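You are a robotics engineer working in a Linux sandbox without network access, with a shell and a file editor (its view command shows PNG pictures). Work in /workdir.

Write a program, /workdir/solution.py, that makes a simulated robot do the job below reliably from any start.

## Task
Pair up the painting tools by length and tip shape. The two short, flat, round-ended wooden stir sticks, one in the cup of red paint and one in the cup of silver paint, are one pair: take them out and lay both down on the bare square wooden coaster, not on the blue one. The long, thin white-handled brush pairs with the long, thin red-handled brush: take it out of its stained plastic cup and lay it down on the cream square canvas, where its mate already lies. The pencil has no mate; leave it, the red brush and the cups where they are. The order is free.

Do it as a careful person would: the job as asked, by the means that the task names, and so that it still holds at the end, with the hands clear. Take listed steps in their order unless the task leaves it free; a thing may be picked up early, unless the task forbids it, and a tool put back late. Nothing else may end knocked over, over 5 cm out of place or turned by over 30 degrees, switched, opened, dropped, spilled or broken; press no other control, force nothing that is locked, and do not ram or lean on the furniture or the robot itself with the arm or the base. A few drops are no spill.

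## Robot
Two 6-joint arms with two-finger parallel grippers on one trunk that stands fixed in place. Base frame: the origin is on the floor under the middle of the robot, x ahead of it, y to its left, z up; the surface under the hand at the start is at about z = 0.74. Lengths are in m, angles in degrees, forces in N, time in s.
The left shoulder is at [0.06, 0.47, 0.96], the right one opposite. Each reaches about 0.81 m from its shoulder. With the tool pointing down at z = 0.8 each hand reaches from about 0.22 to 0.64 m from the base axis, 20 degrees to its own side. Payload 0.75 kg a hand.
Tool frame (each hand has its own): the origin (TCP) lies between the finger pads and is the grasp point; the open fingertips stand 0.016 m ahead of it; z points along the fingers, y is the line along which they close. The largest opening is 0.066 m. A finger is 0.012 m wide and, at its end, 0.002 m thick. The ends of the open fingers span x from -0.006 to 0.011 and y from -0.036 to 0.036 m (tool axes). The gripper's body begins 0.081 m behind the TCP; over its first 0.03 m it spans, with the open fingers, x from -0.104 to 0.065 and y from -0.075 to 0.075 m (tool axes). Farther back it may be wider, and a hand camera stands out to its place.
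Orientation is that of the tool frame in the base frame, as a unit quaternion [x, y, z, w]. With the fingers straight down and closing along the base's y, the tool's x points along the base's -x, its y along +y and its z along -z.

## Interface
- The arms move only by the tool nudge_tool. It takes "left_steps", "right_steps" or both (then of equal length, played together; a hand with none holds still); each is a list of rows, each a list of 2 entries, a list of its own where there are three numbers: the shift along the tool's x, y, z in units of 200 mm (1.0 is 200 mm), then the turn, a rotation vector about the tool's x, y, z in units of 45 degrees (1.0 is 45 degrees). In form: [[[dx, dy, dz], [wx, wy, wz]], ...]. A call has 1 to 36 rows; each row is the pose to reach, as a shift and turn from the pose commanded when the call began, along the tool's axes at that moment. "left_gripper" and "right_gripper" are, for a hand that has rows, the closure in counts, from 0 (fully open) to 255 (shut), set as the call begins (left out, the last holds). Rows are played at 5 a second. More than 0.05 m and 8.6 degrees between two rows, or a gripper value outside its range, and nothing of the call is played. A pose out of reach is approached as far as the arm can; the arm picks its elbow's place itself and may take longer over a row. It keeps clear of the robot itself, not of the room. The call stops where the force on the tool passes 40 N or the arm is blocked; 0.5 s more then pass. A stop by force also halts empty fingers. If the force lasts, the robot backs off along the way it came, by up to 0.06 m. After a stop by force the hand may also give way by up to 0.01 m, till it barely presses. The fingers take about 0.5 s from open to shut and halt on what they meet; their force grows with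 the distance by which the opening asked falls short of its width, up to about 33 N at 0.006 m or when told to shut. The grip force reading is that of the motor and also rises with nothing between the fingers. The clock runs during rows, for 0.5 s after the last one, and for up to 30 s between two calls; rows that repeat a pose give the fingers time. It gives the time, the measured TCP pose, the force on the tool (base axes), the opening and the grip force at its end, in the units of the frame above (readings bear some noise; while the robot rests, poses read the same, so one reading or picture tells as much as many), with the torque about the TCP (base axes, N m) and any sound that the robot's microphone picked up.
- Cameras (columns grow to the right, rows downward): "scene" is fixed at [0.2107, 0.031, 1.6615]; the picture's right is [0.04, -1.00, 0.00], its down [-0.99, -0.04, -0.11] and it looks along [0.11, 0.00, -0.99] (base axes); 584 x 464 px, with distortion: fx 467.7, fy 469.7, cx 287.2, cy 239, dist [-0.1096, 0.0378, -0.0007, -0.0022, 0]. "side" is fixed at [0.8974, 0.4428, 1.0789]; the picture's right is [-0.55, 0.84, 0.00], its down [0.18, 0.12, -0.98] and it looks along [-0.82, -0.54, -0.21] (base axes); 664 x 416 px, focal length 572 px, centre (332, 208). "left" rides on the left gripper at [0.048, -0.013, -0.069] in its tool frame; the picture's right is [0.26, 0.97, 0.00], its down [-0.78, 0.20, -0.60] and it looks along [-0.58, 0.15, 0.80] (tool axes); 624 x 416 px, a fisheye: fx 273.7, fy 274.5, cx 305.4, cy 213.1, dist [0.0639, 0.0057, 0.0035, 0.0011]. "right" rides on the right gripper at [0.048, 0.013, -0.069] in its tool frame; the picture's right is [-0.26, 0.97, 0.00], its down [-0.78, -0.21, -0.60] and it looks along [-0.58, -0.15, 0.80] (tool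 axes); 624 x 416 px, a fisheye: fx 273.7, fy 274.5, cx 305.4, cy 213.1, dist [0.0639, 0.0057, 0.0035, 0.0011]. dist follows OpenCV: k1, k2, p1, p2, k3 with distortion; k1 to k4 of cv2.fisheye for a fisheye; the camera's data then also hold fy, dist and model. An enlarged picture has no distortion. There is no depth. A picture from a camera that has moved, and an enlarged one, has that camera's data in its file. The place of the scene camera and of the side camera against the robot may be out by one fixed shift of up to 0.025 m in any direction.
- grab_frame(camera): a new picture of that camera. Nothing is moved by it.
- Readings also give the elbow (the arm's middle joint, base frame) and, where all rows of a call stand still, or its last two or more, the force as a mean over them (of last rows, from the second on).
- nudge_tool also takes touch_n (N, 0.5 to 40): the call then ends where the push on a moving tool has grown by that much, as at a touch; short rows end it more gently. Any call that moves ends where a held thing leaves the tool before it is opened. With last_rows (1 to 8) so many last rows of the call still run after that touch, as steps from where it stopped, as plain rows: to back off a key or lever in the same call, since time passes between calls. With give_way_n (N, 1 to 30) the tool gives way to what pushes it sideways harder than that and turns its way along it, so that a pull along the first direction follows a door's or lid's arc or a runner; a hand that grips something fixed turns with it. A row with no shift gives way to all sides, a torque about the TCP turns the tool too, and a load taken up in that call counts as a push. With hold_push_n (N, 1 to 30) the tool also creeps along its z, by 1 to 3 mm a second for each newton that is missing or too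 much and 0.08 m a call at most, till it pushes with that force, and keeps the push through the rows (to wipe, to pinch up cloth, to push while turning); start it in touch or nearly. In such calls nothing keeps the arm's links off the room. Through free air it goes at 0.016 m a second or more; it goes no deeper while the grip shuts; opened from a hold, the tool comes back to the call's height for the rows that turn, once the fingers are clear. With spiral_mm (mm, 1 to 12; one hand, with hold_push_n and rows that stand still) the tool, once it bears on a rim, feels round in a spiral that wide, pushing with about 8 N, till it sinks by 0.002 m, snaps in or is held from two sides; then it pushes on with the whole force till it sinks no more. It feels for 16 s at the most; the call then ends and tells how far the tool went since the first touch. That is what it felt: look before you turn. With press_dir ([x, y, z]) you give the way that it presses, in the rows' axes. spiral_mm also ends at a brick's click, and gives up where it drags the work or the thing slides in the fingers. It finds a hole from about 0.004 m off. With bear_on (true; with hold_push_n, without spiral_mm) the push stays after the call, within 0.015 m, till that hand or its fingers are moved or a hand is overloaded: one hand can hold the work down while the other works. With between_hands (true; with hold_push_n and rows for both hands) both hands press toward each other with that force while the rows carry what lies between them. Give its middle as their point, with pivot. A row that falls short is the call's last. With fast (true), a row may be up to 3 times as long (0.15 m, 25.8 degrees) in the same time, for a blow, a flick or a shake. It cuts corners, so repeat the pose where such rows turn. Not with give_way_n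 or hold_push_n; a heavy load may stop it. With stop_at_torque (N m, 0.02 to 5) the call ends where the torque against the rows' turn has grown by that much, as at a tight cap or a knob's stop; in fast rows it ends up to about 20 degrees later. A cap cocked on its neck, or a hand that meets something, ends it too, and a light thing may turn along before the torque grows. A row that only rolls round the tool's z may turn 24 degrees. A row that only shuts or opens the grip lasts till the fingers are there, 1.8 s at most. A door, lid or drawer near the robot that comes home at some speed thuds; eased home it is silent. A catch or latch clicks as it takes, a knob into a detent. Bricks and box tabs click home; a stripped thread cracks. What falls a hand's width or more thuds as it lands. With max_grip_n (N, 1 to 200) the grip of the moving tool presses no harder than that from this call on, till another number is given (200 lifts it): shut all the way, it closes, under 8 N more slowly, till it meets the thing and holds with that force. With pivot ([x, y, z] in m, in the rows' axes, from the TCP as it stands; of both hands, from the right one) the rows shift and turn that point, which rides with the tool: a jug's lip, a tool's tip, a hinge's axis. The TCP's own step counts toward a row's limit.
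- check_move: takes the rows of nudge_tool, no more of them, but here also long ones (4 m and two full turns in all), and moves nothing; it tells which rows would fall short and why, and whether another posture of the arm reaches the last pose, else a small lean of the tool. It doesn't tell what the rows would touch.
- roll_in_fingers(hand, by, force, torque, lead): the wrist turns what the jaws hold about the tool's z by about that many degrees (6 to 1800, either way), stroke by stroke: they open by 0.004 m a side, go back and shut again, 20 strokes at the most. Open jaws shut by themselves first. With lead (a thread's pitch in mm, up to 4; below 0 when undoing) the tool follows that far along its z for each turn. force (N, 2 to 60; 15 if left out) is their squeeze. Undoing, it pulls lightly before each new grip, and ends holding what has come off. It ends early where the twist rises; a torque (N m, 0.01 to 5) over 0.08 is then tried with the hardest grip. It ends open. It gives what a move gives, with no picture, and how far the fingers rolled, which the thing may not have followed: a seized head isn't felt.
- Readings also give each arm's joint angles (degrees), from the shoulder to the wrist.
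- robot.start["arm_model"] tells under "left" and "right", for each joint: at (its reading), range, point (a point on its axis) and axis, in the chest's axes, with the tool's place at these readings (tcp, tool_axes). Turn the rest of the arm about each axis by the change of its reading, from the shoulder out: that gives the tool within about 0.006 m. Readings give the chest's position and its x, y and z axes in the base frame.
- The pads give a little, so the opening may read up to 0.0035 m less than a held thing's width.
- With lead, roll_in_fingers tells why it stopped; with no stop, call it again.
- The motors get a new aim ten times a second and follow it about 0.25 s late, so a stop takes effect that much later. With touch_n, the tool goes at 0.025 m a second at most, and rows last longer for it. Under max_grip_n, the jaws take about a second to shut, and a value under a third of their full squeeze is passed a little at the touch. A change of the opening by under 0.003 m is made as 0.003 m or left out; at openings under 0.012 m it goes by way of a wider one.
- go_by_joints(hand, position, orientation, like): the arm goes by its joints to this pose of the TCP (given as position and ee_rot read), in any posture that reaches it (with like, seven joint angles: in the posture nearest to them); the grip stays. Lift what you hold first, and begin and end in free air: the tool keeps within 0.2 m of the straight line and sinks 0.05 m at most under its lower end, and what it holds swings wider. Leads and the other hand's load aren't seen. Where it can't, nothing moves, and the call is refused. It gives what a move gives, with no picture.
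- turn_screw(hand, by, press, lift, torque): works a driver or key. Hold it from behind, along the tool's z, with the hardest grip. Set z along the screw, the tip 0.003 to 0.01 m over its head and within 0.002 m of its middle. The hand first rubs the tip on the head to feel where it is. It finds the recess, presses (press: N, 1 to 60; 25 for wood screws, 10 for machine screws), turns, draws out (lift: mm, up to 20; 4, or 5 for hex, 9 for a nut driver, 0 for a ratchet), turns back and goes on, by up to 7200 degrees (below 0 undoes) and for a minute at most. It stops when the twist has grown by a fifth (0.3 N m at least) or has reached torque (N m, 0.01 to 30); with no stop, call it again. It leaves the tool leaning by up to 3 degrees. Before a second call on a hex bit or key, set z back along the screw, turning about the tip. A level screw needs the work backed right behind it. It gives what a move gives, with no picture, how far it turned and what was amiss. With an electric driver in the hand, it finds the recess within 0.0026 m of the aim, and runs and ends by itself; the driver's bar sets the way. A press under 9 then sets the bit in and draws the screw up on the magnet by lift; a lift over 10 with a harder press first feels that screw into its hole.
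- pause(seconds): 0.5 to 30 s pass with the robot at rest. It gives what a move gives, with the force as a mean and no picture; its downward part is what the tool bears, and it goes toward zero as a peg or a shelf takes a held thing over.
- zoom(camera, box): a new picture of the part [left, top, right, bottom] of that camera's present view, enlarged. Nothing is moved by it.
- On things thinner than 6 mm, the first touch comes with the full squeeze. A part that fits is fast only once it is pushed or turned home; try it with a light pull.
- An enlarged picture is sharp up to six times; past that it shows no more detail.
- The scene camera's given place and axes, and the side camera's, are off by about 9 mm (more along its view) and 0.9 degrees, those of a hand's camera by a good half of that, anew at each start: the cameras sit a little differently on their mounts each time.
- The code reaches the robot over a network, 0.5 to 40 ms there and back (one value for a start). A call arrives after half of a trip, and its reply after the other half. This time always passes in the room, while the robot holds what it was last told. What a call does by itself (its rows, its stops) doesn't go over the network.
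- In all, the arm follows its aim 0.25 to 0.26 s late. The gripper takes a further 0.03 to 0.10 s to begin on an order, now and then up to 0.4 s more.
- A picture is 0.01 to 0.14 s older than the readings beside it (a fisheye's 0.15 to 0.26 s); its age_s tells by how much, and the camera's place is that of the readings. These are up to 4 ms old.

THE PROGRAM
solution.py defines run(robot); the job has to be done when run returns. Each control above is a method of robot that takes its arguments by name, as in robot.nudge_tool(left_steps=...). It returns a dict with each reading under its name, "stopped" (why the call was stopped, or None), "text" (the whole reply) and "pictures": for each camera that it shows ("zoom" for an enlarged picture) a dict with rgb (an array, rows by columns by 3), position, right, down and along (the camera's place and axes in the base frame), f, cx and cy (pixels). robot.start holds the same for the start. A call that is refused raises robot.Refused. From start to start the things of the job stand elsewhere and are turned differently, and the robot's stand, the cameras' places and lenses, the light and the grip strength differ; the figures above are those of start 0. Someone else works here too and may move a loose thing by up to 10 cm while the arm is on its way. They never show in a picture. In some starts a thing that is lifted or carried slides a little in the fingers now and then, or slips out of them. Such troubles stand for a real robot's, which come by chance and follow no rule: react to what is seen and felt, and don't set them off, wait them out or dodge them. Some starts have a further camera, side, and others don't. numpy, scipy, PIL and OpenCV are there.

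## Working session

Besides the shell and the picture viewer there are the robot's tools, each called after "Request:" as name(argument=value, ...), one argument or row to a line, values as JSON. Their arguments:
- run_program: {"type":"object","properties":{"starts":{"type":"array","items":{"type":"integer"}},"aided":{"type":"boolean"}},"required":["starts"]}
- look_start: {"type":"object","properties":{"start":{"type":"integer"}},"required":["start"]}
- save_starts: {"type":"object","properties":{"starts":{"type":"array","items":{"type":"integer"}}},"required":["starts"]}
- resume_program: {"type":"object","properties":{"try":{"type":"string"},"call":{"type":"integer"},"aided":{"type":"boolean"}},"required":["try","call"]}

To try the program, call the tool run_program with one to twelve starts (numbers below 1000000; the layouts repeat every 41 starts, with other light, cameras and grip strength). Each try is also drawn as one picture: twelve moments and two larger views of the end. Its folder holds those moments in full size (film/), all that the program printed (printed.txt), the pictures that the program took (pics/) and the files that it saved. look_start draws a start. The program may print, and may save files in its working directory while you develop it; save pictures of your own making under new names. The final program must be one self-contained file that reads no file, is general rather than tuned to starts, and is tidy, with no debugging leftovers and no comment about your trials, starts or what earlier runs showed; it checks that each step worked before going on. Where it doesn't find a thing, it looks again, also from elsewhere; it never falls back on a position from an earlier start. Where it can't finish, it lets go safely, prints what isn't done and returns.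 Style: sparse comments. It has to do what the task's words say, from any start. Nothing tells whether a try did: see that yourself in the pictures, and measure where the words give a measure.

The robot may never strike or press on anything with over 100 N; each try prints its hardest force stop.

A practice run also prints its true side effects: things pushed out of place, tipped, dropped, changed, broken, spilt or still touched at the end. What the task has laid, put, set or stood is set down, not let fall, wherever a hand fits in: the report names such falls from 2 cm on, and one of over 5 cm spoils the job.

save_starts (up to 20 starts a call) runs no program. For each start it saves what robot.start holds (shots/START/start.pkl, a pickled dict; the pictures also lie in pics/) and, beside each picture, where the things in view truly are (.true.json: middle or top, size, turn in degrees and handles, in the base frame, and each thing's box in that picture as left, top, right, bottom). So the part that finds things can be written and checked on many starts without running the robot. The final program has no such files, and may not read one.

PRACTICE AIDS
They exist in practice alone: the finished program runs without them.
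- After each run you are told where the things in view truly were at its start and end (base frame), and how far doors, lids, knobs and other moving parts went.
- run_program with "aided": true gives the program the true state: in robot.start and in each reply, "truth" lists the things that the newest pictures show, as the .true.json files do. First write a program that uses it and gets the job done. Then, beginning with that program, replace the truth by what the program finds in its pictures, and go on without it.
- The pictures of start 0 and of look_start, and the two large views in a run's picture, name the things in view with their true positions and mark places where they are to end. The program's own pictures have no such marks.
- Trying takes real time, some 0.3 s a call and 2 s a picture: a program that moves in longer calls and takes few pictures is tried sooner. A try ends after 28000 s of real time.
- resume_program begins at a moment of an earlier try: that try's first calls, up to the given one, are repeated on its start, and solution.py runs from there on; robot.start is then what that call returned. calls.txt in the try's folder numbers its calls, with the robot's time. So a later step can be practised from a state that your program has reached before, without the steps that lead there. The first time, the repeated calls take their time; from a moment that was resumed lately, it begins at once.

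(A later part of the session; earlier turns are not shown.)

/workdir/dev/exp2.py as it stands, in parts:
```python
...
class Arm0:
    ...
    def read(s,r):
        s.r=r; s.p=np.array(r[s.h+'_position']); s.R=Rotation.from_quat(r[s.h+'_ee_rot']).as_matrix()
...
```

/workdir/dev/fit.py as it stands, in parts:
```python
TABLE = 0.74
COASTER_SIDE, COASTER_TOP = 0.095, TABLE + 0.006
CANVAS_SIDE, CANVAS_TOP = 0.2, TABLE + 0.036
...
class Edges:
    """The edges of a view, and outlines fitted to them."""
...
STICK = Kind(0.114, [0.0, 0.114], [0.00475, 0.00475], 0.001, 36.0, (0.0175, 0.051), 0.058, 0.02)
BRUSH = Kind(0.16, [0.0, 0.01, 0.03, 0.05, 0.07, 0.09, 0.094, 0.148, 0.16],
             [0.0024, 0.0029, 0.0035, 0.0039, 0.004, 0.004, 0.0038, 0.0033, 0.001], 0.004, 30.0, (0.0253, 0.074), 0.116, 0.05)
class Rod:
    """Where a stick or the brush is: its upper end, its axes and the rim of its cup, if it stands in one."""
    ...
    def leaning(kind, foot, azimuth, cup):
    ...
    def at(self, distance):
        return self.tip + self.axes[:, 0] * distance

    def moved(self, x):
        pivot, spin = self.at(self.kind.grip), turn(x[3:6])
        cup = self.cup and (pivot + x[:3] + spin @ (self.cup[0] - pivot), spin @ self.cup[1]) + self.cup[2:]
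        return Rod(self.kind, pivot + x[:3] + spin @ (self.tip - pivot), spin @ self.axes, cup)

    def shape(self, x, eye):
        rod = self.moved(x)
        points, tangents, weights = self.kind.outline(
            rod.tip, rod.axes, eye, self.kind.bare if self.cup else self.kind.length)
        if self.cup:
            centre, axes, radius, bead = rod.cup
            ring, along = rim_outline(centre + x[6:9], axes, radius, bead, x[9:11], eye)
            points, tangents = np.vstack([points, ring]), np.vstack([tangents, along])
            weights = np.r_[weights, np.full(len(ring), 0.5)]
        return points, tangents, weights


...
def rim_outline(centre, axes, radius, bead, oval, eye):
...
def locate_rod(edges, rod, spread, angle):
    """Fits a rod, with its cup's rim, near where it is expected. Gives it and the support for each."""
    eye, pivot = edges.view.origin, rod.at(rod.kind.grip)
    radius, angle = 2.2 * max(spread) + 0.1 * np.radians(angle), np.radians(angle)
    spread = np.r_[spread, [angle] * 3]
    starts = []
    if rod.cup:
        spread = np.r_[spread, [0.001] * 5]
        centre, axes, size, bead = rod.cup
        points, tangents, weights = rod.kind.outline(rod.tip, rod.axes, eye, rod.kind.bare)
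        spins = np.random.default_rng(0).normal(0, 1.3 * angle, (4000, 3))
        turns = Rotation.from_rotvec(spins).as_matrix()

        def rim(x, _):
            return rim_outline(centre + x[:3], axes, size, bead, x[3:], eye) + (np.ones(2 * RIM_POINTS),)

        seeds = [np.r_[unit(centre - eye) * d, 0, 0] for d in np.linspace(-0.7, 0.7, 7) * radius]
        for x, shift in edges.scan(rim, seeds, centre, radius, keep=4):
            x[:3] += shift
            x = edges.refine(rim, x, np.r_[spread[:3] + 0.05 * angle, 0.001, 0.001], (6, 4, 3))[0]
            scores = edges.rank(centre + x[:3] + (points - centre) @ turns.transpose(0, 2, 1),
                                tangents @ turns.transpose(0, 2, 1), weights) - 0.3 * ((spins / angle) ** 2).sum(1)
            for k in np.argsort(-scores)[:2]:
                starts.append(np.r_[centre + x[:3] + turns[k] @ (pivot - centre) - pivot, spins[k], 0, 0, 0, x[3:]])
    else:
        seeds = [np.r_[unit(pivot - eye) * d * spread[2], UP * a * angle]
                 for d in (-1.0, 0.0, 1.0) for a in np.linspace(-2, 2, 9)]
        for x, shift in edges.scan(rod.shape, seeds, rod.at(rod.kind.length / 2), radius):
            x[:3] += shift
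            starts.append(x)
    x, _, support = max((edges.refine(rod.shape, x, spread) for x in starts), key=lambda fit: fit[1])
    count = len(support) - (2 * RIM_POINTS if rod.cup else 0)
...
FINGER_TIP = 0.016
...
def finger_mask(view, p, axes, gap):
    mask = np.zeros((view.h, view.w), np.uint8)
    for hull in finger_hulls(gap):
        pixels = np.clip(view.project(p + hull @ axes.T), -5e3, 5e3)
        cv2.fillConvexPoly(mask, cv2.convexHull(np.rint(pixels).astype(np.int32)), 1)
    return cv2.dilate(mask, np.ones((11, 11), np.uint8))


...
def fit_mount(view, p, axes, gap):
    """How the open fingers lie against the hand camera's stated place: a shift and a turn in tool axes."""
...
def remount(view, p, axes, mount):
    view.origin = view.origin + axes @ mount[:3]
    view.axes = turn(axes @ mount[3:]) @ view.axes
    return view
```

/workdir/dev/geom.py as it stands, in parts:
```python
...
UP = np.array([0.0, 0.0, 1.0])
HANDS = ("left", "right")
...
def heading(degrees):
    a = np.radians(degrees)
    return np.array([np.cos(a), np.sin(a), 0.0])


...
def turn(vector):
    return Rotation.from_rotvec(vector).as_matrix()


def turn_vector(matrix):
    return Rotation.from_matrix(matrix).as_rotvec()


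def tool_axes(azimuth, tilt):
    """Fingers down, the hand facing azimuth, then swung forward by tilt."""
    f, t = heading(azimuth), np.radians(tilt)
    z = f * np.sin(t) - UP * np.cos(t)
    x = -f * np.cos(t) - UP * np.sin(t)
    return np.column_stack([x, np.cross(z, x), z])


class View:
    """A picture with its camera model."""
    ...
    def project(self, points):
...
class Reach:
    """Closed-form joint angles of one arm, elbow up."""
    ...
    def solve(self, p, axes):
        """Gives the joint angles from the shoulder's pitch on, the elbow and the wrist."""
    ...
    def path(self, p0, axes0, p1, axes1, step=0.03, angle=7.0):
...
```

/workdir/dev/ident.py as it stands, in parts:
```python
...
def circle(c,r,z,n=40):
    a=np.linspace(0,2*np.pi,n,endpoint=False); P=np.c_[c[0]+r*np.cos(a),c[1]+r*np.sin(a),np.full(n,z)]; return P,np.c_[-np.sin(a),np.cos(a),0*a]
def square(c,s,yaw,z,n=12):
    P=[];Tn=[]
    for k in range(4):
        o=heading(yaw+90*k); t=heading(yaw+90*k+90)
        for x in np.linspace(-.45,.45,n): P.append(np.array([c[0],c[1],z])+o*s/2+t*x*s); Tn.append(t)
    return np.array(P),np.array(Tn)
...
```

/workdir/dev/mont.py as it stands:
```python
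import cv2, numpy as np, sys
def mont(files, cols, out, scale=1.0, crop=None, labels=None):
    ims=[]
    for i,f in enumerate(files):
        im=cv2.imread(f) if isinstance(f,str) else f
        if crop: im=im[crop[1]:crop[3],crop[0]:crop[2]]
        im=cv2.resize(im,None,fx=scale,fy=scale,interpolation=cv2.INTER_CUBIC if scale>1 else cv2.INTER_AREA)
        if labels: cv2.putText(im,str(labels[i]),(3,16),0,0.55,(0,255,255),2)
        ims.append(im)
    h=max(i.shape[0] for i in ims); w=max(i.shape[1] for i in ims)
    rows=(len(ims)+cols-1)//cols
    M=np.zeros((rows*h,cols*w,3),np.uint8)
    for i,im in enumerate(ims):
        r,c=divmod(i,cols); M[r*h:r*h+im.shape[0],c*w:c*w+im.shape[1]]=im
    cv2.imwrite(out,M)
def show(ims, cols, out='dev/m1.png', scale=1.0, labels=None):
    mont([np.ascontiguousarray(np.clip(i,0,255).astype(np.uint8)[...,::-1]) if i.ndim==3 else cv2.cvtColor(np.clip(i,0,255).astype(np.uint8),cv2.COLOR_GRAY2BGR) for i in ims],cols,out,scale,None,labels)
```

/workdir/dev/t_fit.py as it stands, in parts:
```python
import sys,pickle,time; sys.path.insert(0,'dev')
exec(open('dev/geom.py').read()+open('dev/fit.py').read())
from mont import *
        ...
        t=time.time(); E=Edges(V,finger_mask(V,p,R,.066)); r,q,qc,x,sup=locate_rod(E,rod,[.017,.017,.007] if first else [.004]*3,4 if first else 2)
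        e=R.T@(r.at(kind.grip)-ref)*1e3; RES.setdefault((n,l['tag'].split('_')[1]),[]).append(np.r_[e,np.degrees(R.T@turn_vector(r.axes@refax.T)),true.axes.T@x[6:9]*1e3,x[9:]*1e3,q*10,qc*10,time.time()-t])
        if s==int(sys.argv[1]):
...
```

View /workdir/dev/m1.png

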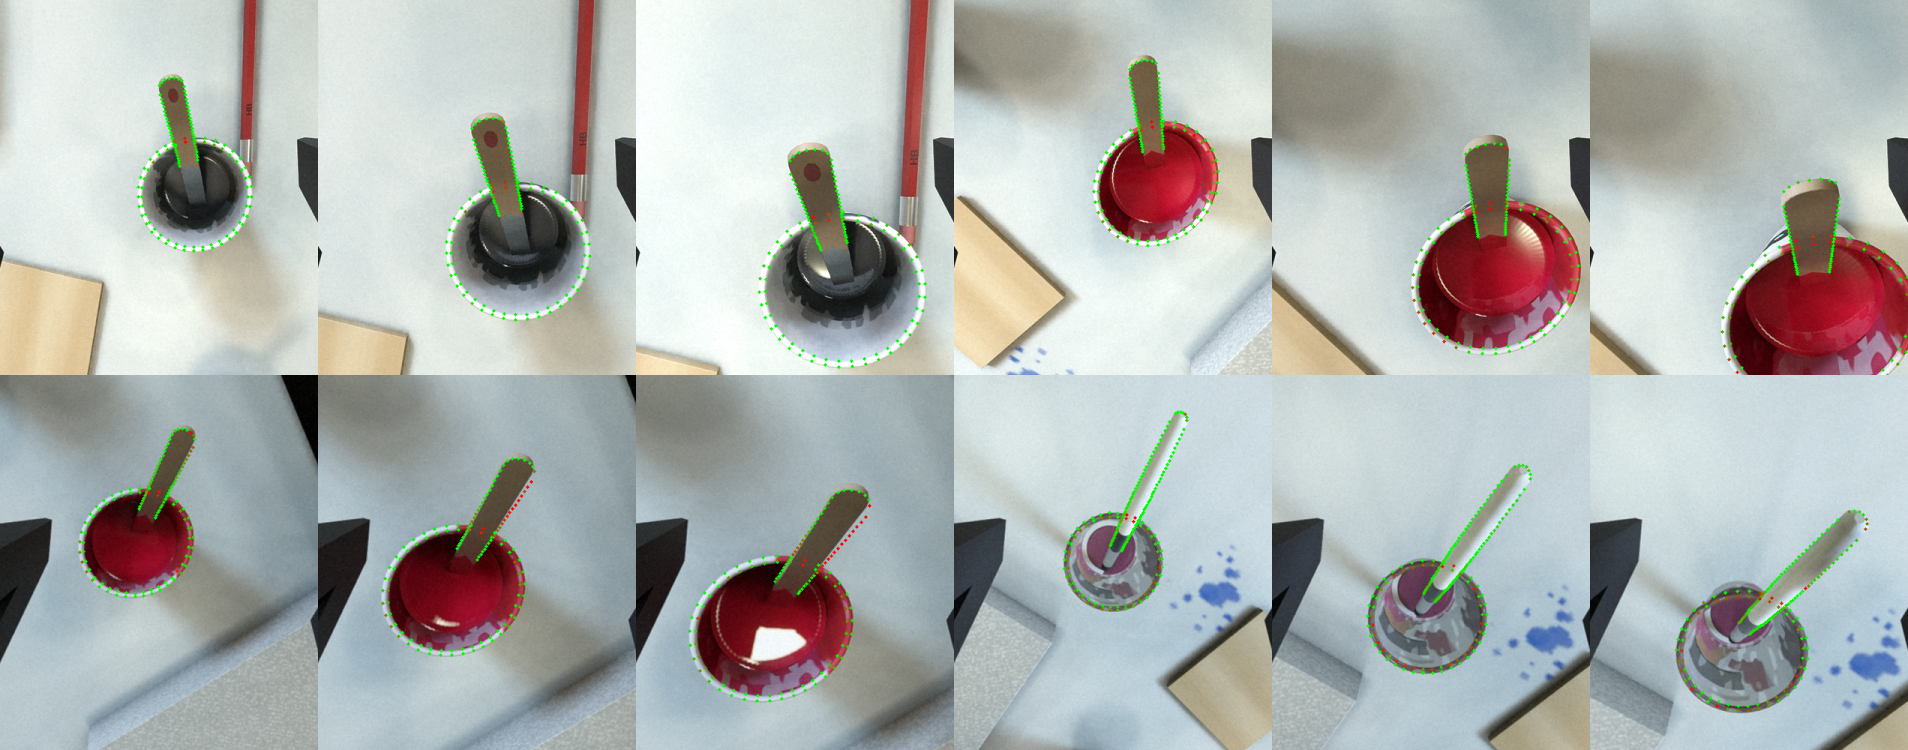

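```bash
cd /workdir; python3 - <<'E'
s=open('dev/fit.py').read()
s=s.replace("""        return Rod(self.kind, pivot + x[:3] + spin @ (self.tip - pivot), spin @ self.axes, cup)
""","""        axes = spin @ self.axes @ turn([x[6] if len(x) > 6 else 0.0, 0.0, 0.0])
        return Rod(self.kind, pivot + x[:3] + spin @ (self.tip - pivot), axes, cup)
""")
s=s.replace("rim_outline(centre + x[6:9], axes, radius, bead, x[9:11], eye)","rim_outline(centre + x[7:10], axes, radius, bead, x[10:12], eye)")
s=s.replace("spread = np.r_[spread, [0.001] * 5]","spread = np.r_[spread, 0.12 if rod.kind.flat else 1e-3, [0.0015] * 3, 0.001, 0.001]")
s=s.replace("spins[k], 0, 0, 0, x[3:]]","spins[k], np.zeros(4), x[3:]]")
open('dev/fit.py','w').write(s)
s=open('dev/t_fit.py').read()
s=s.replace("true.axes.T@x[6:9]*1e3,x[9:]*1e3","np.degrees(x[6]),true.axes.T@x[7:10]*1e3,x[10:]*1e3")
open('dev/t_fit.py','w').write(s)
E
python3 dev/t_fit.py 0 | cut -c1-150
python3 - <<'E'
import sys,pickle; sys.path.insert(0,'dev')
from geom import *
from mont import *
ims=[]
for s in (0,3,8,12):
    d=pickle.load(open(f'shots/{s}/start.pkl','rb')); V=View(d['pictures']['side']); im=V.rgb.copy()
    for z,c in ((0.80,(255,0,0)),(0.83,(0,255,0))):
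        for x in (0.15,0.2):
            for y in np.arange(-.6,.61,.04): cv2.circle(im,tuple(np.clip(V.project(np.array([x,y,z])),-999,999).round().astype(int)),1 if x<.17 else 2,c,-1)
    ims.append(im)
show(ims,2,scale=1)
E
```

```text
('silver stir stick', '0.1') [-1.6  0.9  0.4 -0.3  1.5  1.4  0.5  0.1 -0.3 -0.3 -0.  -0.1  9.8  8.9  0.4] 
     sd [0.2 0.1 1.  0.7 0.7 0.6 1.1 0.2 0.5 0.2 0.1 0.1 0.1 0.9 0. ] min [9.7 7. ]
('silver stir stick', '0.05') [-1.7  0.9  0.2  0.1  1.8  1.2 -0.1 -0.6 -0.2  0.1 -0.1 -0.1  9.8  9.2  0.2] 
     sd [0.7 0.2 2.8 1.  0.9 0.5 0.7 0.2 0.4 0.1 0.  0.1 0.1 0.1 0.1] min [9.6 9. ]
('silver stir stick', '0.025') [-1.9  0.9 -0.9 -1.1  1.9  1.8  1.1 -1.1 -0.2  0.1 -0.  -0.1  9.7  8.8  0.3] 
     sd [0.3 0.1 0.6 1.4 0.2 1.  0.7 0.1 0.4 0.1 0.  0.1 0.1 0.4 0.1] min [9.5 8. ]
('red stir stick', '0.1') [-2.5  3.3  2.5  4.4  1.5  0.5 -3.3 -0.  -1.3 -0.3  1.3 -0.2  9.1  8.2  0.4] 
     sd [0.6 0.3 1.1 2.3 1.6 2.5 2.9 0.3 0.5 0.3 0.4 0.1 0.5 1.2 0. ] min [8.4 5.2]
('red stir stick', '0.05') [-2.5  3.1  2.6  6.8  0.7 -1.2 -2.9 -0.3 -1.4 -0.2  1.3 -0.3  9.   8.1  0.3] 
     sd [0.8 0.3 1.3 3.9 1.1 2.7 2.9 0.6 0.5 0.3 0.3 0.1 0.7 0.7 0.1] min [7.9 6.1]
('red stir stick', '0.025') [-2.2  3.4  3.   8.2 -0.4 -1.7 -1.3 -0.1 -1.3 -0.4  1.2 -0.4  9.3  7.7  0.3] 
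     sd [1.3 0.6 2.1 5.6 1.  4.2 2.6 0.6 0.5 0.3 0.2 0.1 0.6 0.6 0.1] min [8.1 5.9]
('art brush', '0.1') [-0.9  1.1  2.6 -0.7 -0.8  0.6  0.  -0.4 -0.3 -0.3 -0.1 -0.1  9.2  7.6  0.6] 
     sd [1.3 1.4 1.5 1.6 0.8 0.8 0.  0.2 0.4 0.2 0.1 0.2 0.1 0.1 0. ] min [9.  7.4]
('art brush', '0.05') [-2.3 -0.6  2.4 -1.2 -0.5  0.3  0.  -0.4 -0.1 -0.6 -0.1 -0.1  9.1  7.1  0.4] 
     sd [1.3 0.6 1.6 1.4 0.5 1.  0.  0.3 0.2 0.4 0.1 0.1 0.1 0.3 0.1] min [9.  6.6]
('art brush', '0.025') [-3.4 -1.   1.  -0.9 -0.7  0.4  0.  -0.7  0.4 -1.5 -0.1 -0.1  8.9  7.2  0.4] 
     sd [1.3 0.8 1.1 1.4 0.3 0.8 0.  0.2 0.1 0.2 0.2 0.1 0.2 0.4 0.1] min [8.7 6.5]
```

View /workdir/dev/m1.png

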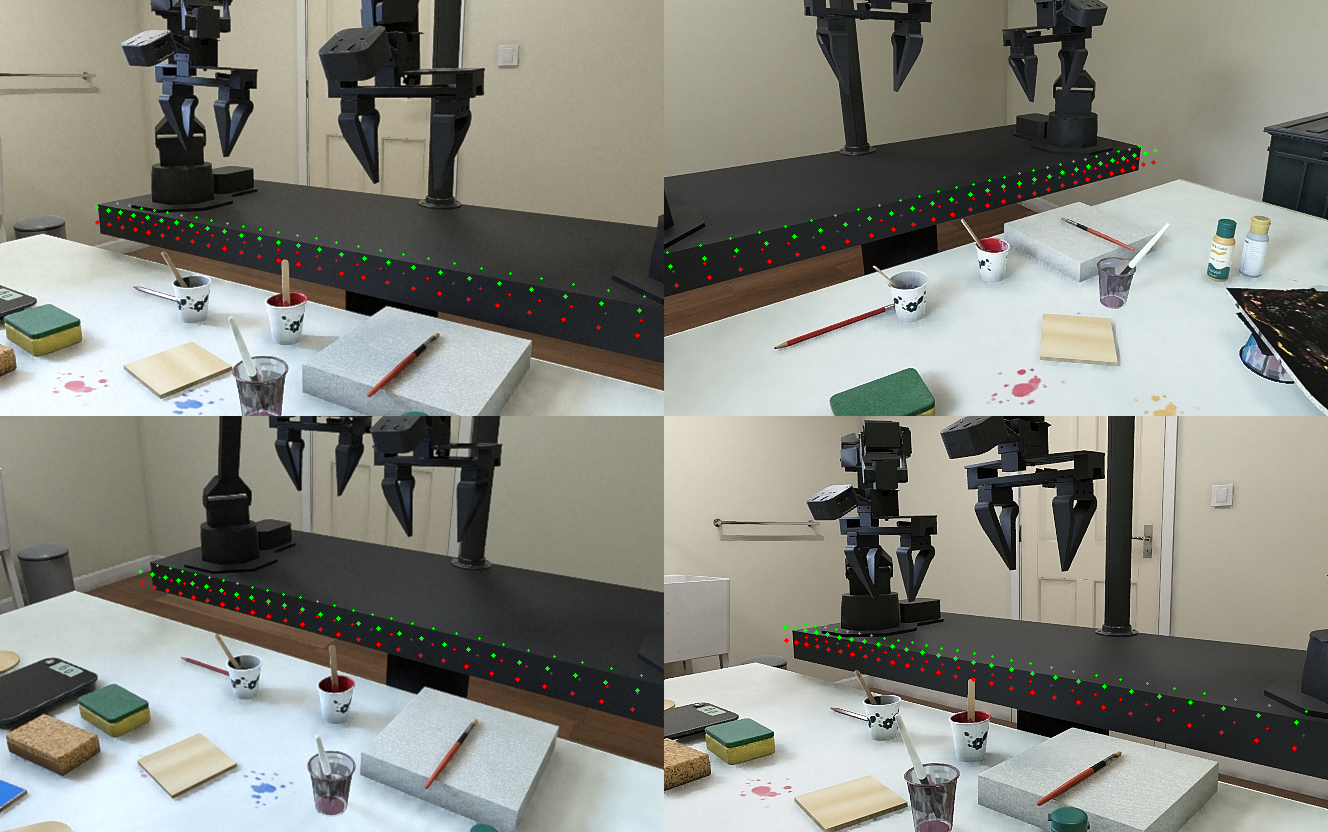

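```bash
cd /workdir; cat > dev/plan.py <<'E'


class Terrain:
    """Heights of what stands on the table, widened for safety."""

    CELL, CORNER, CELLS = 0.005, np.array([-0.2, -0.9]), (260, 360)

    def __init__(self):
        self.height = np.full(self.CELLS, TABLE, np.float32)
        self.xy = self.CORNER + self.CELL * np.dstack(np.mgrid[:self.CELLS[0], :self.CELLS[1]])
        self.raise_to(self.xy[..., 0] < 0.17, 0.835)

    def raise_to(self, where, z):
        self.height[where] = np.maximum(self.height[where], z)

    def add_disc(self, centre, radius, z):
        self.raise_to(np.linalg.norm(self.xy - centre[:2], axis=2) < radius, z)

    def add_rod(self, rod):
        for s in np.arange(0, rod.kind.length, 0.008):
            self.add_disc(rod.at(s), 0.007, rod.at(s)[2] + rod.kind.half_thick)

    def add_square(self, square):
        local = (self.xy - square.centre[:2]) @ square.axes[:2, :2]
        self.raise_to(np.abs(local).max(2) < square.side / 2, square.top)

    def widen(self):
        grown = self.height
        for k in range(7):
            kernel = np.ones((3, 3), np.uint8) if k % 2 else cv2.getStructuringElement(cv2.MORPH_CROSS, (3, 3))
            grown = np.maximum(grown, cv2.dilate(grown, kernel) - (0.0 if k < 3 else 0.015))
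        self.height = grown
        return self

    def room(self, points):
        cell = np.clip(np.rint((points[:, :2] - self.CORNER) / self.CELL).astype(int), 0, np.array(self.CELLS) - 1)
        return float((points[:, 2] - self.height[cell[:, 0], cell[:, 1]]).min())


def lattice(xs, ys, zs):
    return np.array([(x, y, z) for x in xs for y in ys for z in zs])


HAND_BODY = np.vstack([
    lattice((-0.02, 0.02), (-0.03, 0.0, 0.03), (-0.045,)),
    lattice((-0.03, 0.03), np.linspace(-0.075, 0.075, 7), (-0.081, -0.111)),
    lattice((-0.104, -0.08, -0.055), (-0.03, 0.0, 0.03), (-0.081, -0.14)),
    lattice((0.045, 0.065), (-0.025, 0.0, 0.025), (-0.064, -0.085, -0.111)),
    lattice((-0.045, 0.045), (-0.04, 0.0, 0.04), (-0.15, -0.2))])
FINGER_ENDS = lattice((-0.005, 0.005), (-0.008, 0.008), (FINGER_TIP,))
HOVER = 0.05


class Hold:
    """How a rod sits in the fingers: gripped so far from its upper end, at this angle to the fingers."""

    def __init__(self, kind, station, angle, depth):
        self.kind, self.station, self.angle, self.depth = kind, station, angle, depth
        a = np.radians(angle)
        along, across = np.array([-np.sin(a), 0.0, np.cos(a)]), np.array([0.0, np.sign(angle), 0.0])
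        self.axes = np.column_stack([along, across, np.cross(along, across)])
        self.tip = np.array([0.0, 0.0, depth]) - along * station
        self.points = self.tip + np.linspace(0, kind.length, 9)[:, None] * along

    def hand_at(self, tip, axes):
        hand = axes @ self.axes.T
        return tip - hand @ self.tip, hand

    def rod_in(self, p, axes):
        return Rod(self.kind, p + axes @ self.tip, axes @ self.axes)

    def laying(self, spot, azimuth, dip=0.0):
        """The hand's pose with the fingertips and the rod's far end on the surface and the rod's middle over spot."""
        out, lever = heading(azimuth), self.kind.length - self.station
        slope = 0.0
        for _ in range(3):
            along = out * np.cos(slope + np.radians(dip)) - UP * np.sin(slope + np.radians(dip))
            axes = np.column_stack([along, np.cross(UP, out), np.cross(along, np.cross(UP, out))])
            grip = spot - out * (self.kind.length / 2 - self.station)
            p, hand = self.hand_at(grip - along * self.station, axes)
            lift = spot[2] - (p + FINGER_ENDS @ hand.T)[:, 2].min()
            slope = np.arcsin(np.clip((lift - self.kind.half_thick) / max(lever, 0.06), 0, 0.3))
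        return p + UP * lift, hand


def strain(reach, terrain, poses, near=0.03):
    """How awkward these poses are for an arm; inf if one is out of reach or touches something."""
    margin = min(reach.margin(p, axes) for p, axes in poses)
    if margin < 2:
        return np.inf
    room = np.inf
    for p, axes in poses:
        _, elbow, wrist = reach.solve(p, axes)
        forearm = wrist + np.linspace(0, 0.8, 7)[:, None] * (elbow - wrist) - UP * 0.045
        room = min(room, terrain.room(np.vstack([p + HAND_BODY @ axes.T, forearm])))
    if room < 0.004:
        return np.inf
    return 3 * max(0.0, 1 - margin / 22) ** 2 + 4 * max(0.0, 1 - room / (near + 0.015)) ** 2


def way_out(rod):
    """The shift that takes a rod out of its cup, or off what it lies on."""
    if not rod.cup:
        return UP * 0.035
    rise = rod.cup[0][2] + 0.02 - rod.at(rod.kind.length)[2]
    direction = UP * 1.3 - rod.axes[:, 0]
    return direction * rise / direction[2]


def pick_options(hand, terrain, rod):
    kind, options = rod.kind, []
    for angle in range(30, 76, 4):
        hold = Hold(kind, kind.grip, angle, 0.003)
        p, axes = hold.hand_at(rod.tip, rod.axes)
        poses = [(p, axes), (p - axes[:, 2] * 0.085, axes), (p + way_out(rod), axes)]
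        cost = strain(hand.reach, terrain, poses) + ((angle - 60) / 25) ** 2
        if np.isfinite(cost):
            options.append((cost, hold))
    return options


def lay_cost(hand, terrain, hold, spot, azimuth):
    """The cost of laying a rod so, and the extra dip that it has to turn through in the fingers."""
    for dip in (0.0, 8.0, 16.0):
        p, axes = hold.laying(spot, azimuth, dip)
        cost = strain(hand.reach, terrain, [(p, axes), (p + UP * HOVER, axes)])
        if cost < 2.0 or (dip and np.isfinite(cost)):
            return cost + dip / 8, dip
    return np.inf, 0.0


class Square:
    def __init__(self, centre, azimuth, side, top):
        self.centre, self.side, self.top = np.array([centre[0], centre[1], top]), side, top
        self.axes = turn(UP * np.radians(azimuth))


class Interrupted(Exception):
    pass


class Hand:
    def __init__(self, robot, name):
        start = robot.start
        self.robot, self.name = robot, name
        self.reach = Reach(start["arm_model"][name], np.array(start["chest position"]))
        self.mount = None
        self.read(start)
        self.aim = (self.p, self.axes)

    def read(self, reply):
        self.p = np.array(reply[self.name + "_position"], float)
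        self.axes = Rotation.from_quat(reply[self.name + "_ee_rot"]).as_matrix()
        self.gap = reply[self.name + "_finger_gap"]
        self.reply = reply

    def play(self, poses, gap=None, **options):
        """Runs through poses. Gives why it stopped short, or None."""
        if gap is not None:
            options[self.name + "_gripper"] = int(round(255 * (1 - gap / 0.066)))
        for first in range(0, len(poses), 36):
            part, (p0, axes0) = poses[first:first + 36], self.aim
            rows = [[(axes0.T @ (p - p0) / 0.2).tolist(), (turn_vector(axes0.T @ axes) / (np.pi / 4)).tolist()]
                    for p, axes in part]
            reply = self.robot.nudge_tool(**{self.name + "_steps": rows}, **options)
            self.read(reply)
            self.aim = part[-1]
            LOG('move', self.name, len(rows), (self.p - self.aim[0]) * 1e3, self.gap, reply[self.name + '_force'], reply['stopped'])
            if reply["stopped"] or np.linalg.norm(self.aim[0] - self.p) > 0.03:
                self.aim = (self.p, self.axes)
            if reply["stopped"]:
                return str(reply["stopped"])
        return None

    def route(self, waypoints, step=0.03):
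        poses = [self.aim]
        for p, axes in waypoints:
            poses += self.reach.path(*poses[-1], p, axes, step)
        return poses[1:] + poses[-1:]

    def go(self, *waypoints, step=0.03, **options):
        stopped = self.play(self.route(waypoints, step), **options)
        if stopped:
            raise Interrupted(stopped)

    def offset(self, p, axes, gain=1.0):
        """The pose to command so that the trailing arm comes to rest at this one."""
        lag = self.aim[0] - self.p
        lag = lag * min(1.0, 0.02 / max(np.linalg.norm(lag), 1e-9))
        return p + lag, axes @ self.axes.T @ self.aim[1]

    def settle(self, p, axes, within=0.002, tries=3, step=0.015):
        for _ in range(tries):
            self.go(self.offset(p, axes), step=step)
            if np.linalg.norm(self.p - p) < within:
                break

    def fingers(self, gap, rows=2, **options):
        stopped = self.play([self.aim] * rows, gap=gap, **options)
        if stopped:
            raise Interrupted(stopped)

    def calibrate(self):
        view = View(self.robot.grab_frame(camera=self.name)["pictures"][self.name])
        self.lens = (view, self.p, self.axes)
        mount, quality = fit_mount(view, self.p, self.axes, 0.066)
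        LOG('mount', mount[:3] * 1e3, quality)
        if quality > 0.7:
            self.mount = mount
        return self.mount is not None

    def look(self, points, border):
        """An enlarged picture round these points, with the camera where the fingers show it to be."""
        lens, p, axes = self.lens
        local = (np.asarray(points) - self.p) @ self.axes - self.mount[:3]
        pixels = lens.project(p + local @ axes.T)
        size = np.array([lens.w, lens.h])
        low, high = pixels.min(0) - border, pixels.max(0) + border
        half = np.clip((high - low).max() / 2, 80, 190)
        middle = np.clip((low + high) / 2, half, size - half)
        box = [int(v) for v in np.r_[middle - half, middle + half]]
        picture = self.robot.zoom(camera=self.name, box=box)["pictures"]["zoom"]
        view = remount(View(picture), self.p, self.axes, self.mount)
        return Edges(view, finger_mask(view, self.p, self.axes, self.gap))
E
cat > dev/exp3.py <<'E'

CUPS={'red stir stick':('red paint cup',(0.028,0.055,0.001)),'silver stir stick':('silver paint cup',(0.028,0.055,0.001)),'art brush':('stained cup',(0.027,0.060,0.001))}
def park(hand):
    side=1 if hand.name=='left' else -1
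    hand.go((np.r_[hand.aim[0][:2],max(hand.aim[0][2],0.97)],hand.aim[1]),(np.array([0.27,0.58*side,1.05]),tool_axes(0,0)),step=0.045,gap=0.066)
def run(robot):
    global ROBOT; ROBOT=robot
    T={t['name']:t for t in robot.start['truth']}
    H={h:Hand(robot,h) for h in HANDS}
    for h in H.values(): park(h)
    def truth():
        res=robot.grab_frame(camera='scene')
        for t in res['truth']: T[t['name']]=t
    truth(); KEEP('scene',None)
    rods={n:Rod.leaning(BRUSH if 'brush' in n else STICK,T[c]['centre'],T[n]['yaw']-90,d) for n,(c,d) in CUPS.items()}
    canvas=Square(T['stretched canvas']['centre'],0,.2,CANVAS_TOP)
    def terrain(skip):
        G=Terrain(); G.add_square(canvas)
        for n,(c,d) in CUPS.items():
            G.add_disc(np.array(T[c]['centre']),.03,TABLE+d[1])
            if n in rods and n!=skip: G.add_rod(rods[n])
        for n in ('sponge','sanding block'):
            if n in T: G.add_disc(np.array(T[n]['centre']),.05,.775)
        return G.widen()
    lanes=None
    for n in ('art brush','silver stir stick','red stir stick'):
        G=terrain(n); rod=rods[n]; t0=time.time()
        if 'brush' in n:
            spots=[(canvas.centre+[0.015*np.cos(np.radians(a)),y,0],a) for a in (0,180) for y in(-.045,.045)]
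        else:
            c=np.r_[T['square coaster']['centre'][:2],COASTER_TOP]
            spots=[(c+heading(a+90)*y,a) for a in range(0,360,10) for y in(-.014,.014)] if lanes is None else [(2*c-lanes[0],lanes[1]+a) for a in(0,180)]
        best=(np.inf,)
        for h in H.values():
            for c1,hold in pick_options(h,G,rod):
                for sp,a in spots:
                    if c1>best[0]: break
                    c2,dip=lay_cost(h,G,hold,sp,a)
                    if c1+c2<best[0]: best=(c1+c2,h,hold,sp,a,dip)
        if not np.isfinite(best[0]): print('NOPLAN',n); continue
        cost,h,hold,sp,a,dip=best; LOG('PLAN',n,h.name,hold.angle,sp,a,dip,cost,time.time()-t0)
        if 'silver' in n: lanes=(sp,a)
        for o in H.values():
            if o is not h and abs(o.p[1])<.5: park(o)
        try:
            p,R=hold.hand_at(rod.tip,rod.axes); q=p-R[:,2]*.085
            top=max(h.aim[0][2],q[2],.93)
            h.go((np.r_[h.aim[0][:2],top],h.aim[1]),(np.r_[q[:2],max(q[2],.93)],R),(q,R),step=.04,gap=.066)
            if h.mount is None: h.calibrate()
            for k,b in enumerate((.04,0.0,0.0)):
                E=h.look([rod.tip,rod.at(.06),*(rod.cup[0]+.03*np.array([heading(z) for z in range(0,360,90)]))],45 if k==0 else 20)
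                rod,q1,q2,x,_=locate_rod(E,rod,[.017,.017,.007] if k==0 else [.004]*3,4 if k==0 else 1.5)
                p,R2=hold.hand_at(rod.tip,rod.axes)
                if k<2: R=R2
                p=rod.at(hold.station)-R[:,2]*hold.depth
                LOG('fit',k,x[:3]*1e3,np.degrees(x[3:7]),round(q1,2),round(q2,2),'in tool',h.axes.T@(rod.at(hold.station)-h.p)*1e3)
                if k==2 and np.linalg.norm(p-h.p)<.003: break
                h.settle(p-R[:,2]*b,R,within=.01 if b else .002)
            h.fingers(0,rows=6,max_grip_n=15); LOG('gripped',h.gap,h.reply[h.name+'_finger_force'])
            robot.grab_frame(camera=h.name); KEEP('gripped '+n,h)
            out=way_out(rod); h.go((h.aim[0]+out,h.aim[1]),step=.012); del rods[n]
            robot.grab_frame(camera=h.name); KEEP('lifted '+n,h)
            p,R=hold.laying(sp,a,dip)
            h.go((np.r_[p[:2],max(h.aim[0][2]-.02,p[2]+HOVER)],R),(p+UP*HOVER,R),step=.025)
            robot.grab_frame(camera=h.name); KEEP('hover '+n,h)
            robot.zoom(camera=h.name,box=[130,0,480,220]); KEEP('hoverz '+n,h)
            truth(); LOG('held',T[n],'exp',hold.rod_in(h.p,h.axes).at(hold.kind.length/2),90-np.degrees(np.arcsin(-hold.rod_in(h.p,h.axes).axes[2,0])),T['square coaster']['centre'])
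            h.settle(p+UP*.02,R,tries=1)
            robot.grab_frame(camera=h.name); KEEP('low '+n,h)
            st=h.play(h.route([h.offset(p-UP*.015,R)],.003),touch_n=4)
            LOG('touch',st,(h.p-p)*1e3,h.reply['text'][:0])
            truth(); LOG('down',T[n])
            robot.grab_frame(camera=h.name); KEEP('down '+n,h)
            h.fingers(.02,rows=4); LOG('open',h.gap,(h.p-p)*1e3)
            h.go((h.aim[0]+UP*.06,h.aim[1]),step=.015); h.fingers(.066)
            robot.grab_frame(camera=h.name); KEEP('after '+n,h)
            truth(); print('laid',n,np.array(T[n]['centre'])-sp,T[n]['tilt'])
        except Interrupted as e:
            print('INTERRUPTED',n,e,h.p); LOG(h.reply['text']); truth(); print(T[n]); robot.grab_frame(camera=h.name); KEEP('slip '+n,h)
            rods.pop(n,None); h.go((h.aim[0]+UP*.06,h.aim[1]),gap=.066)
    for h in H.values(): park(h)
    truth(); KEEP('end',None)
E
cat > dev/dbg.py <<'E'


import pickle, time, os
np.set_printoptions(precision=3, suppress=True, linewidth=200)
_LOG, _LAST, _KEPT, _TRUTH = [], {}, [], {}


def LOG(*a):
    _LOG.append(' '.join(str(np.round(x, 4)) if isinstance(x, (float, np.floating)) else str(x) for x in a))


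def KEEP(tag, hand):
    _KEPT[-1].update(tag=tag, hand=hand and hand.name, p=hand and hand.p, axes=hand and hand.axes, gap=hand and hand.gap, mount=hand and hand.mount)


class _Spy:
    def __init__(s, robot):
        s._r = robot; s.start = robot.start; s.Refused = robot.Refused; s.n = 0; s.read = robot.start
    def __getattr__(s, name):
        def call(**kw):
            r = getattr(s._r, name)(**kw); s.n += 1
            for t in r.get('truth') or []: _TRUTH[t['name']] = t
            if 'left_position' in r: s.read = r
            for c, p in (r.get('pictures') or {}).items():
                _KEPT.append(dict(pic=p, cam=kw.get('camera'), zoom=name == 'zoom', n=s.n, tag='', truth=dict(_TRUTH), read={k: v for k, v in s.read.items() if k not in ('pictures', 'truth', 'text', 'arm_model')}))
                _LOG.append(f'  pic {len(_KEPT) - 1} call {s.n} {name} {kw}')
            return r
        return call


_run = run


def run(robot):
    try:
        _run(_Spy(robot))
    finally:
        open('log.txt', 'w').write('\n'.join(_LOG) + '\n')
        pickle.dump(_KEPT, open('log.pkl', 'wb'))
E
cat dev/geom.py dev/fit.py dev/plan.py dev/exp3.py dev/dbg.py > solution.py
```

```text
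(no output)
```

Request:
run_program(
  starts=[0],
  aided=true,
)

```text
start 0: the program ran to its end; ended at 114 s after 91 calls; force stops 0; side effects: none; picture: runs/005_start0/film.png
truly, at the start (base frame, m): red stir stick middle [0.296, -0.011, 0.791], turned -45.0 degrees; square coaster middle [0.452, -0.058, 0.743], turned -103.0 degrees; silver stir stick middle [0.333, -0.177, 0.791], turned 11.0 degrees; art brush middle [0.504, 0.108, 0.814], turned 110.0 degrees; stretched canvas middle [0.31, 0.2, 0.758], turned -90.0 degrees; craft brush middle [0.348, 0.2, 0.78], turned -90.0 degrees; silver paint cup middle [0.33, -0.16, 0.768], turned -90.0 degrees; gold paint flip lid middle [0.532, 0.296, 0.836], turned to -0.0 degrees (shut 0.0, open 150.0); gold paint cap middle [0.532, 0.296, 0.824], turned -1.0 degrees; red paint cup middle [0.31, 0.0, 0.768], turned -30.0 degrees; stained cup middle [0.48, 0.1, 0.771], turned -90.0 degrees; gold paint bottle middle [0.532, 0.296, 0.784], turned -1.0 degrees; pearl paint flip lid middle [0.557, 0.352, 0.836], turned to -0.0 degrees (shut 0.0, open 150.0); pearl paint cap middle [0.557, 0.352, 0.824], turned -5.0 degrees; pencil middle [0.3, -0.25, 0.744], turned -90.0 degrees; pearl paint bottle middle [0.557, 0.352, 0.784], turned -5.0 degrees
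truly, at the end (base frame, m): red stir stick middle [0.431, -0.064, 0.747], turned 0.0 degrees; square coaster middle [0.455, -0.059, 0.743], turned -102.0 degrees; silver stir stick middle [0.468, -0.065, 0.747], turned 4.0 degrees; art brush middle [0.31, 0.161, 0.78], turned 92.0 degrees; stretched canvas middle [0.31, 0.2, 0.758], turned -90.0 degrees; black paint flip lid middle [0.455, -0.785, 0.836], turned to -0.0 degrees (shut 0.0, open 150.0); kitchen scale tare button middle [0.458, -0.49, 0.759], slid to -0.0 (shut 0.0, open 0.002); black paint cap middle [0.455, -0.785, 0.824], turned -115.0 degrees; white paint flip lid middle [0.501, -0.75, 0.836], turned to -0.0 degrees (shut 0.0, open 150.0); white paint cap middle [0.501, -0.75, 0.824], turned -101.0 degrees; blue paint flip lid middle [0.547, -0.715, 0.836], turned to -0.0 degrees (shut 0.0, open 150.0); blue paint cap middle [0.547, -0.715, 0.824], turned -87.0 degrees; round blank middle [0.505, -0.605, 0.743], turned -90.0 degrees; black paint bottle middle [0.455, -0.785, 0.784], turned -115.0 degrees; white paint bottle middle [0.501, -0.75, 0.784], turned -101.0 degrees; blue paint bottle middle [0.547, -0.715, 0.784], turned -87.0 degrees
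truly, parts that move: gold paint flip lid turns from 0 (shut) to 150 (open) degrees: -0 at the start, -0 to -0 on the way, -0 at the end; pearl paint flip lid turns from 0 (shut) to 150 (open) degrees: -0 at the start, -0 to -0 on the way, -0 at the end; black paint flip lid turns from 0 (shut) to 150 (open) degrees: -0 at the start, -0 to -0 on the way, -0 at the end; kitchen scale tare button slides from 0 (shut) to 2 (open) mm: -0 at the start, -0 to -0 on the way, -0 at the end; white paint flip lid turns from 0 (shut) to 150 (open) degrees: -0 at the start, -0 to -0 on the way, -0 at the end; blue paint flip lid turns from 0 (shut) to 150 (open) degrees: -0 at the start, -0 to -0 on the way, -0 at the end
laid art brush [0.015 0.006 0.004] 90
laid silver stir stick [-0.002 -0.007  0.001] 90
laid red stir stick [-0.007 -0.006  0.001] 90
```

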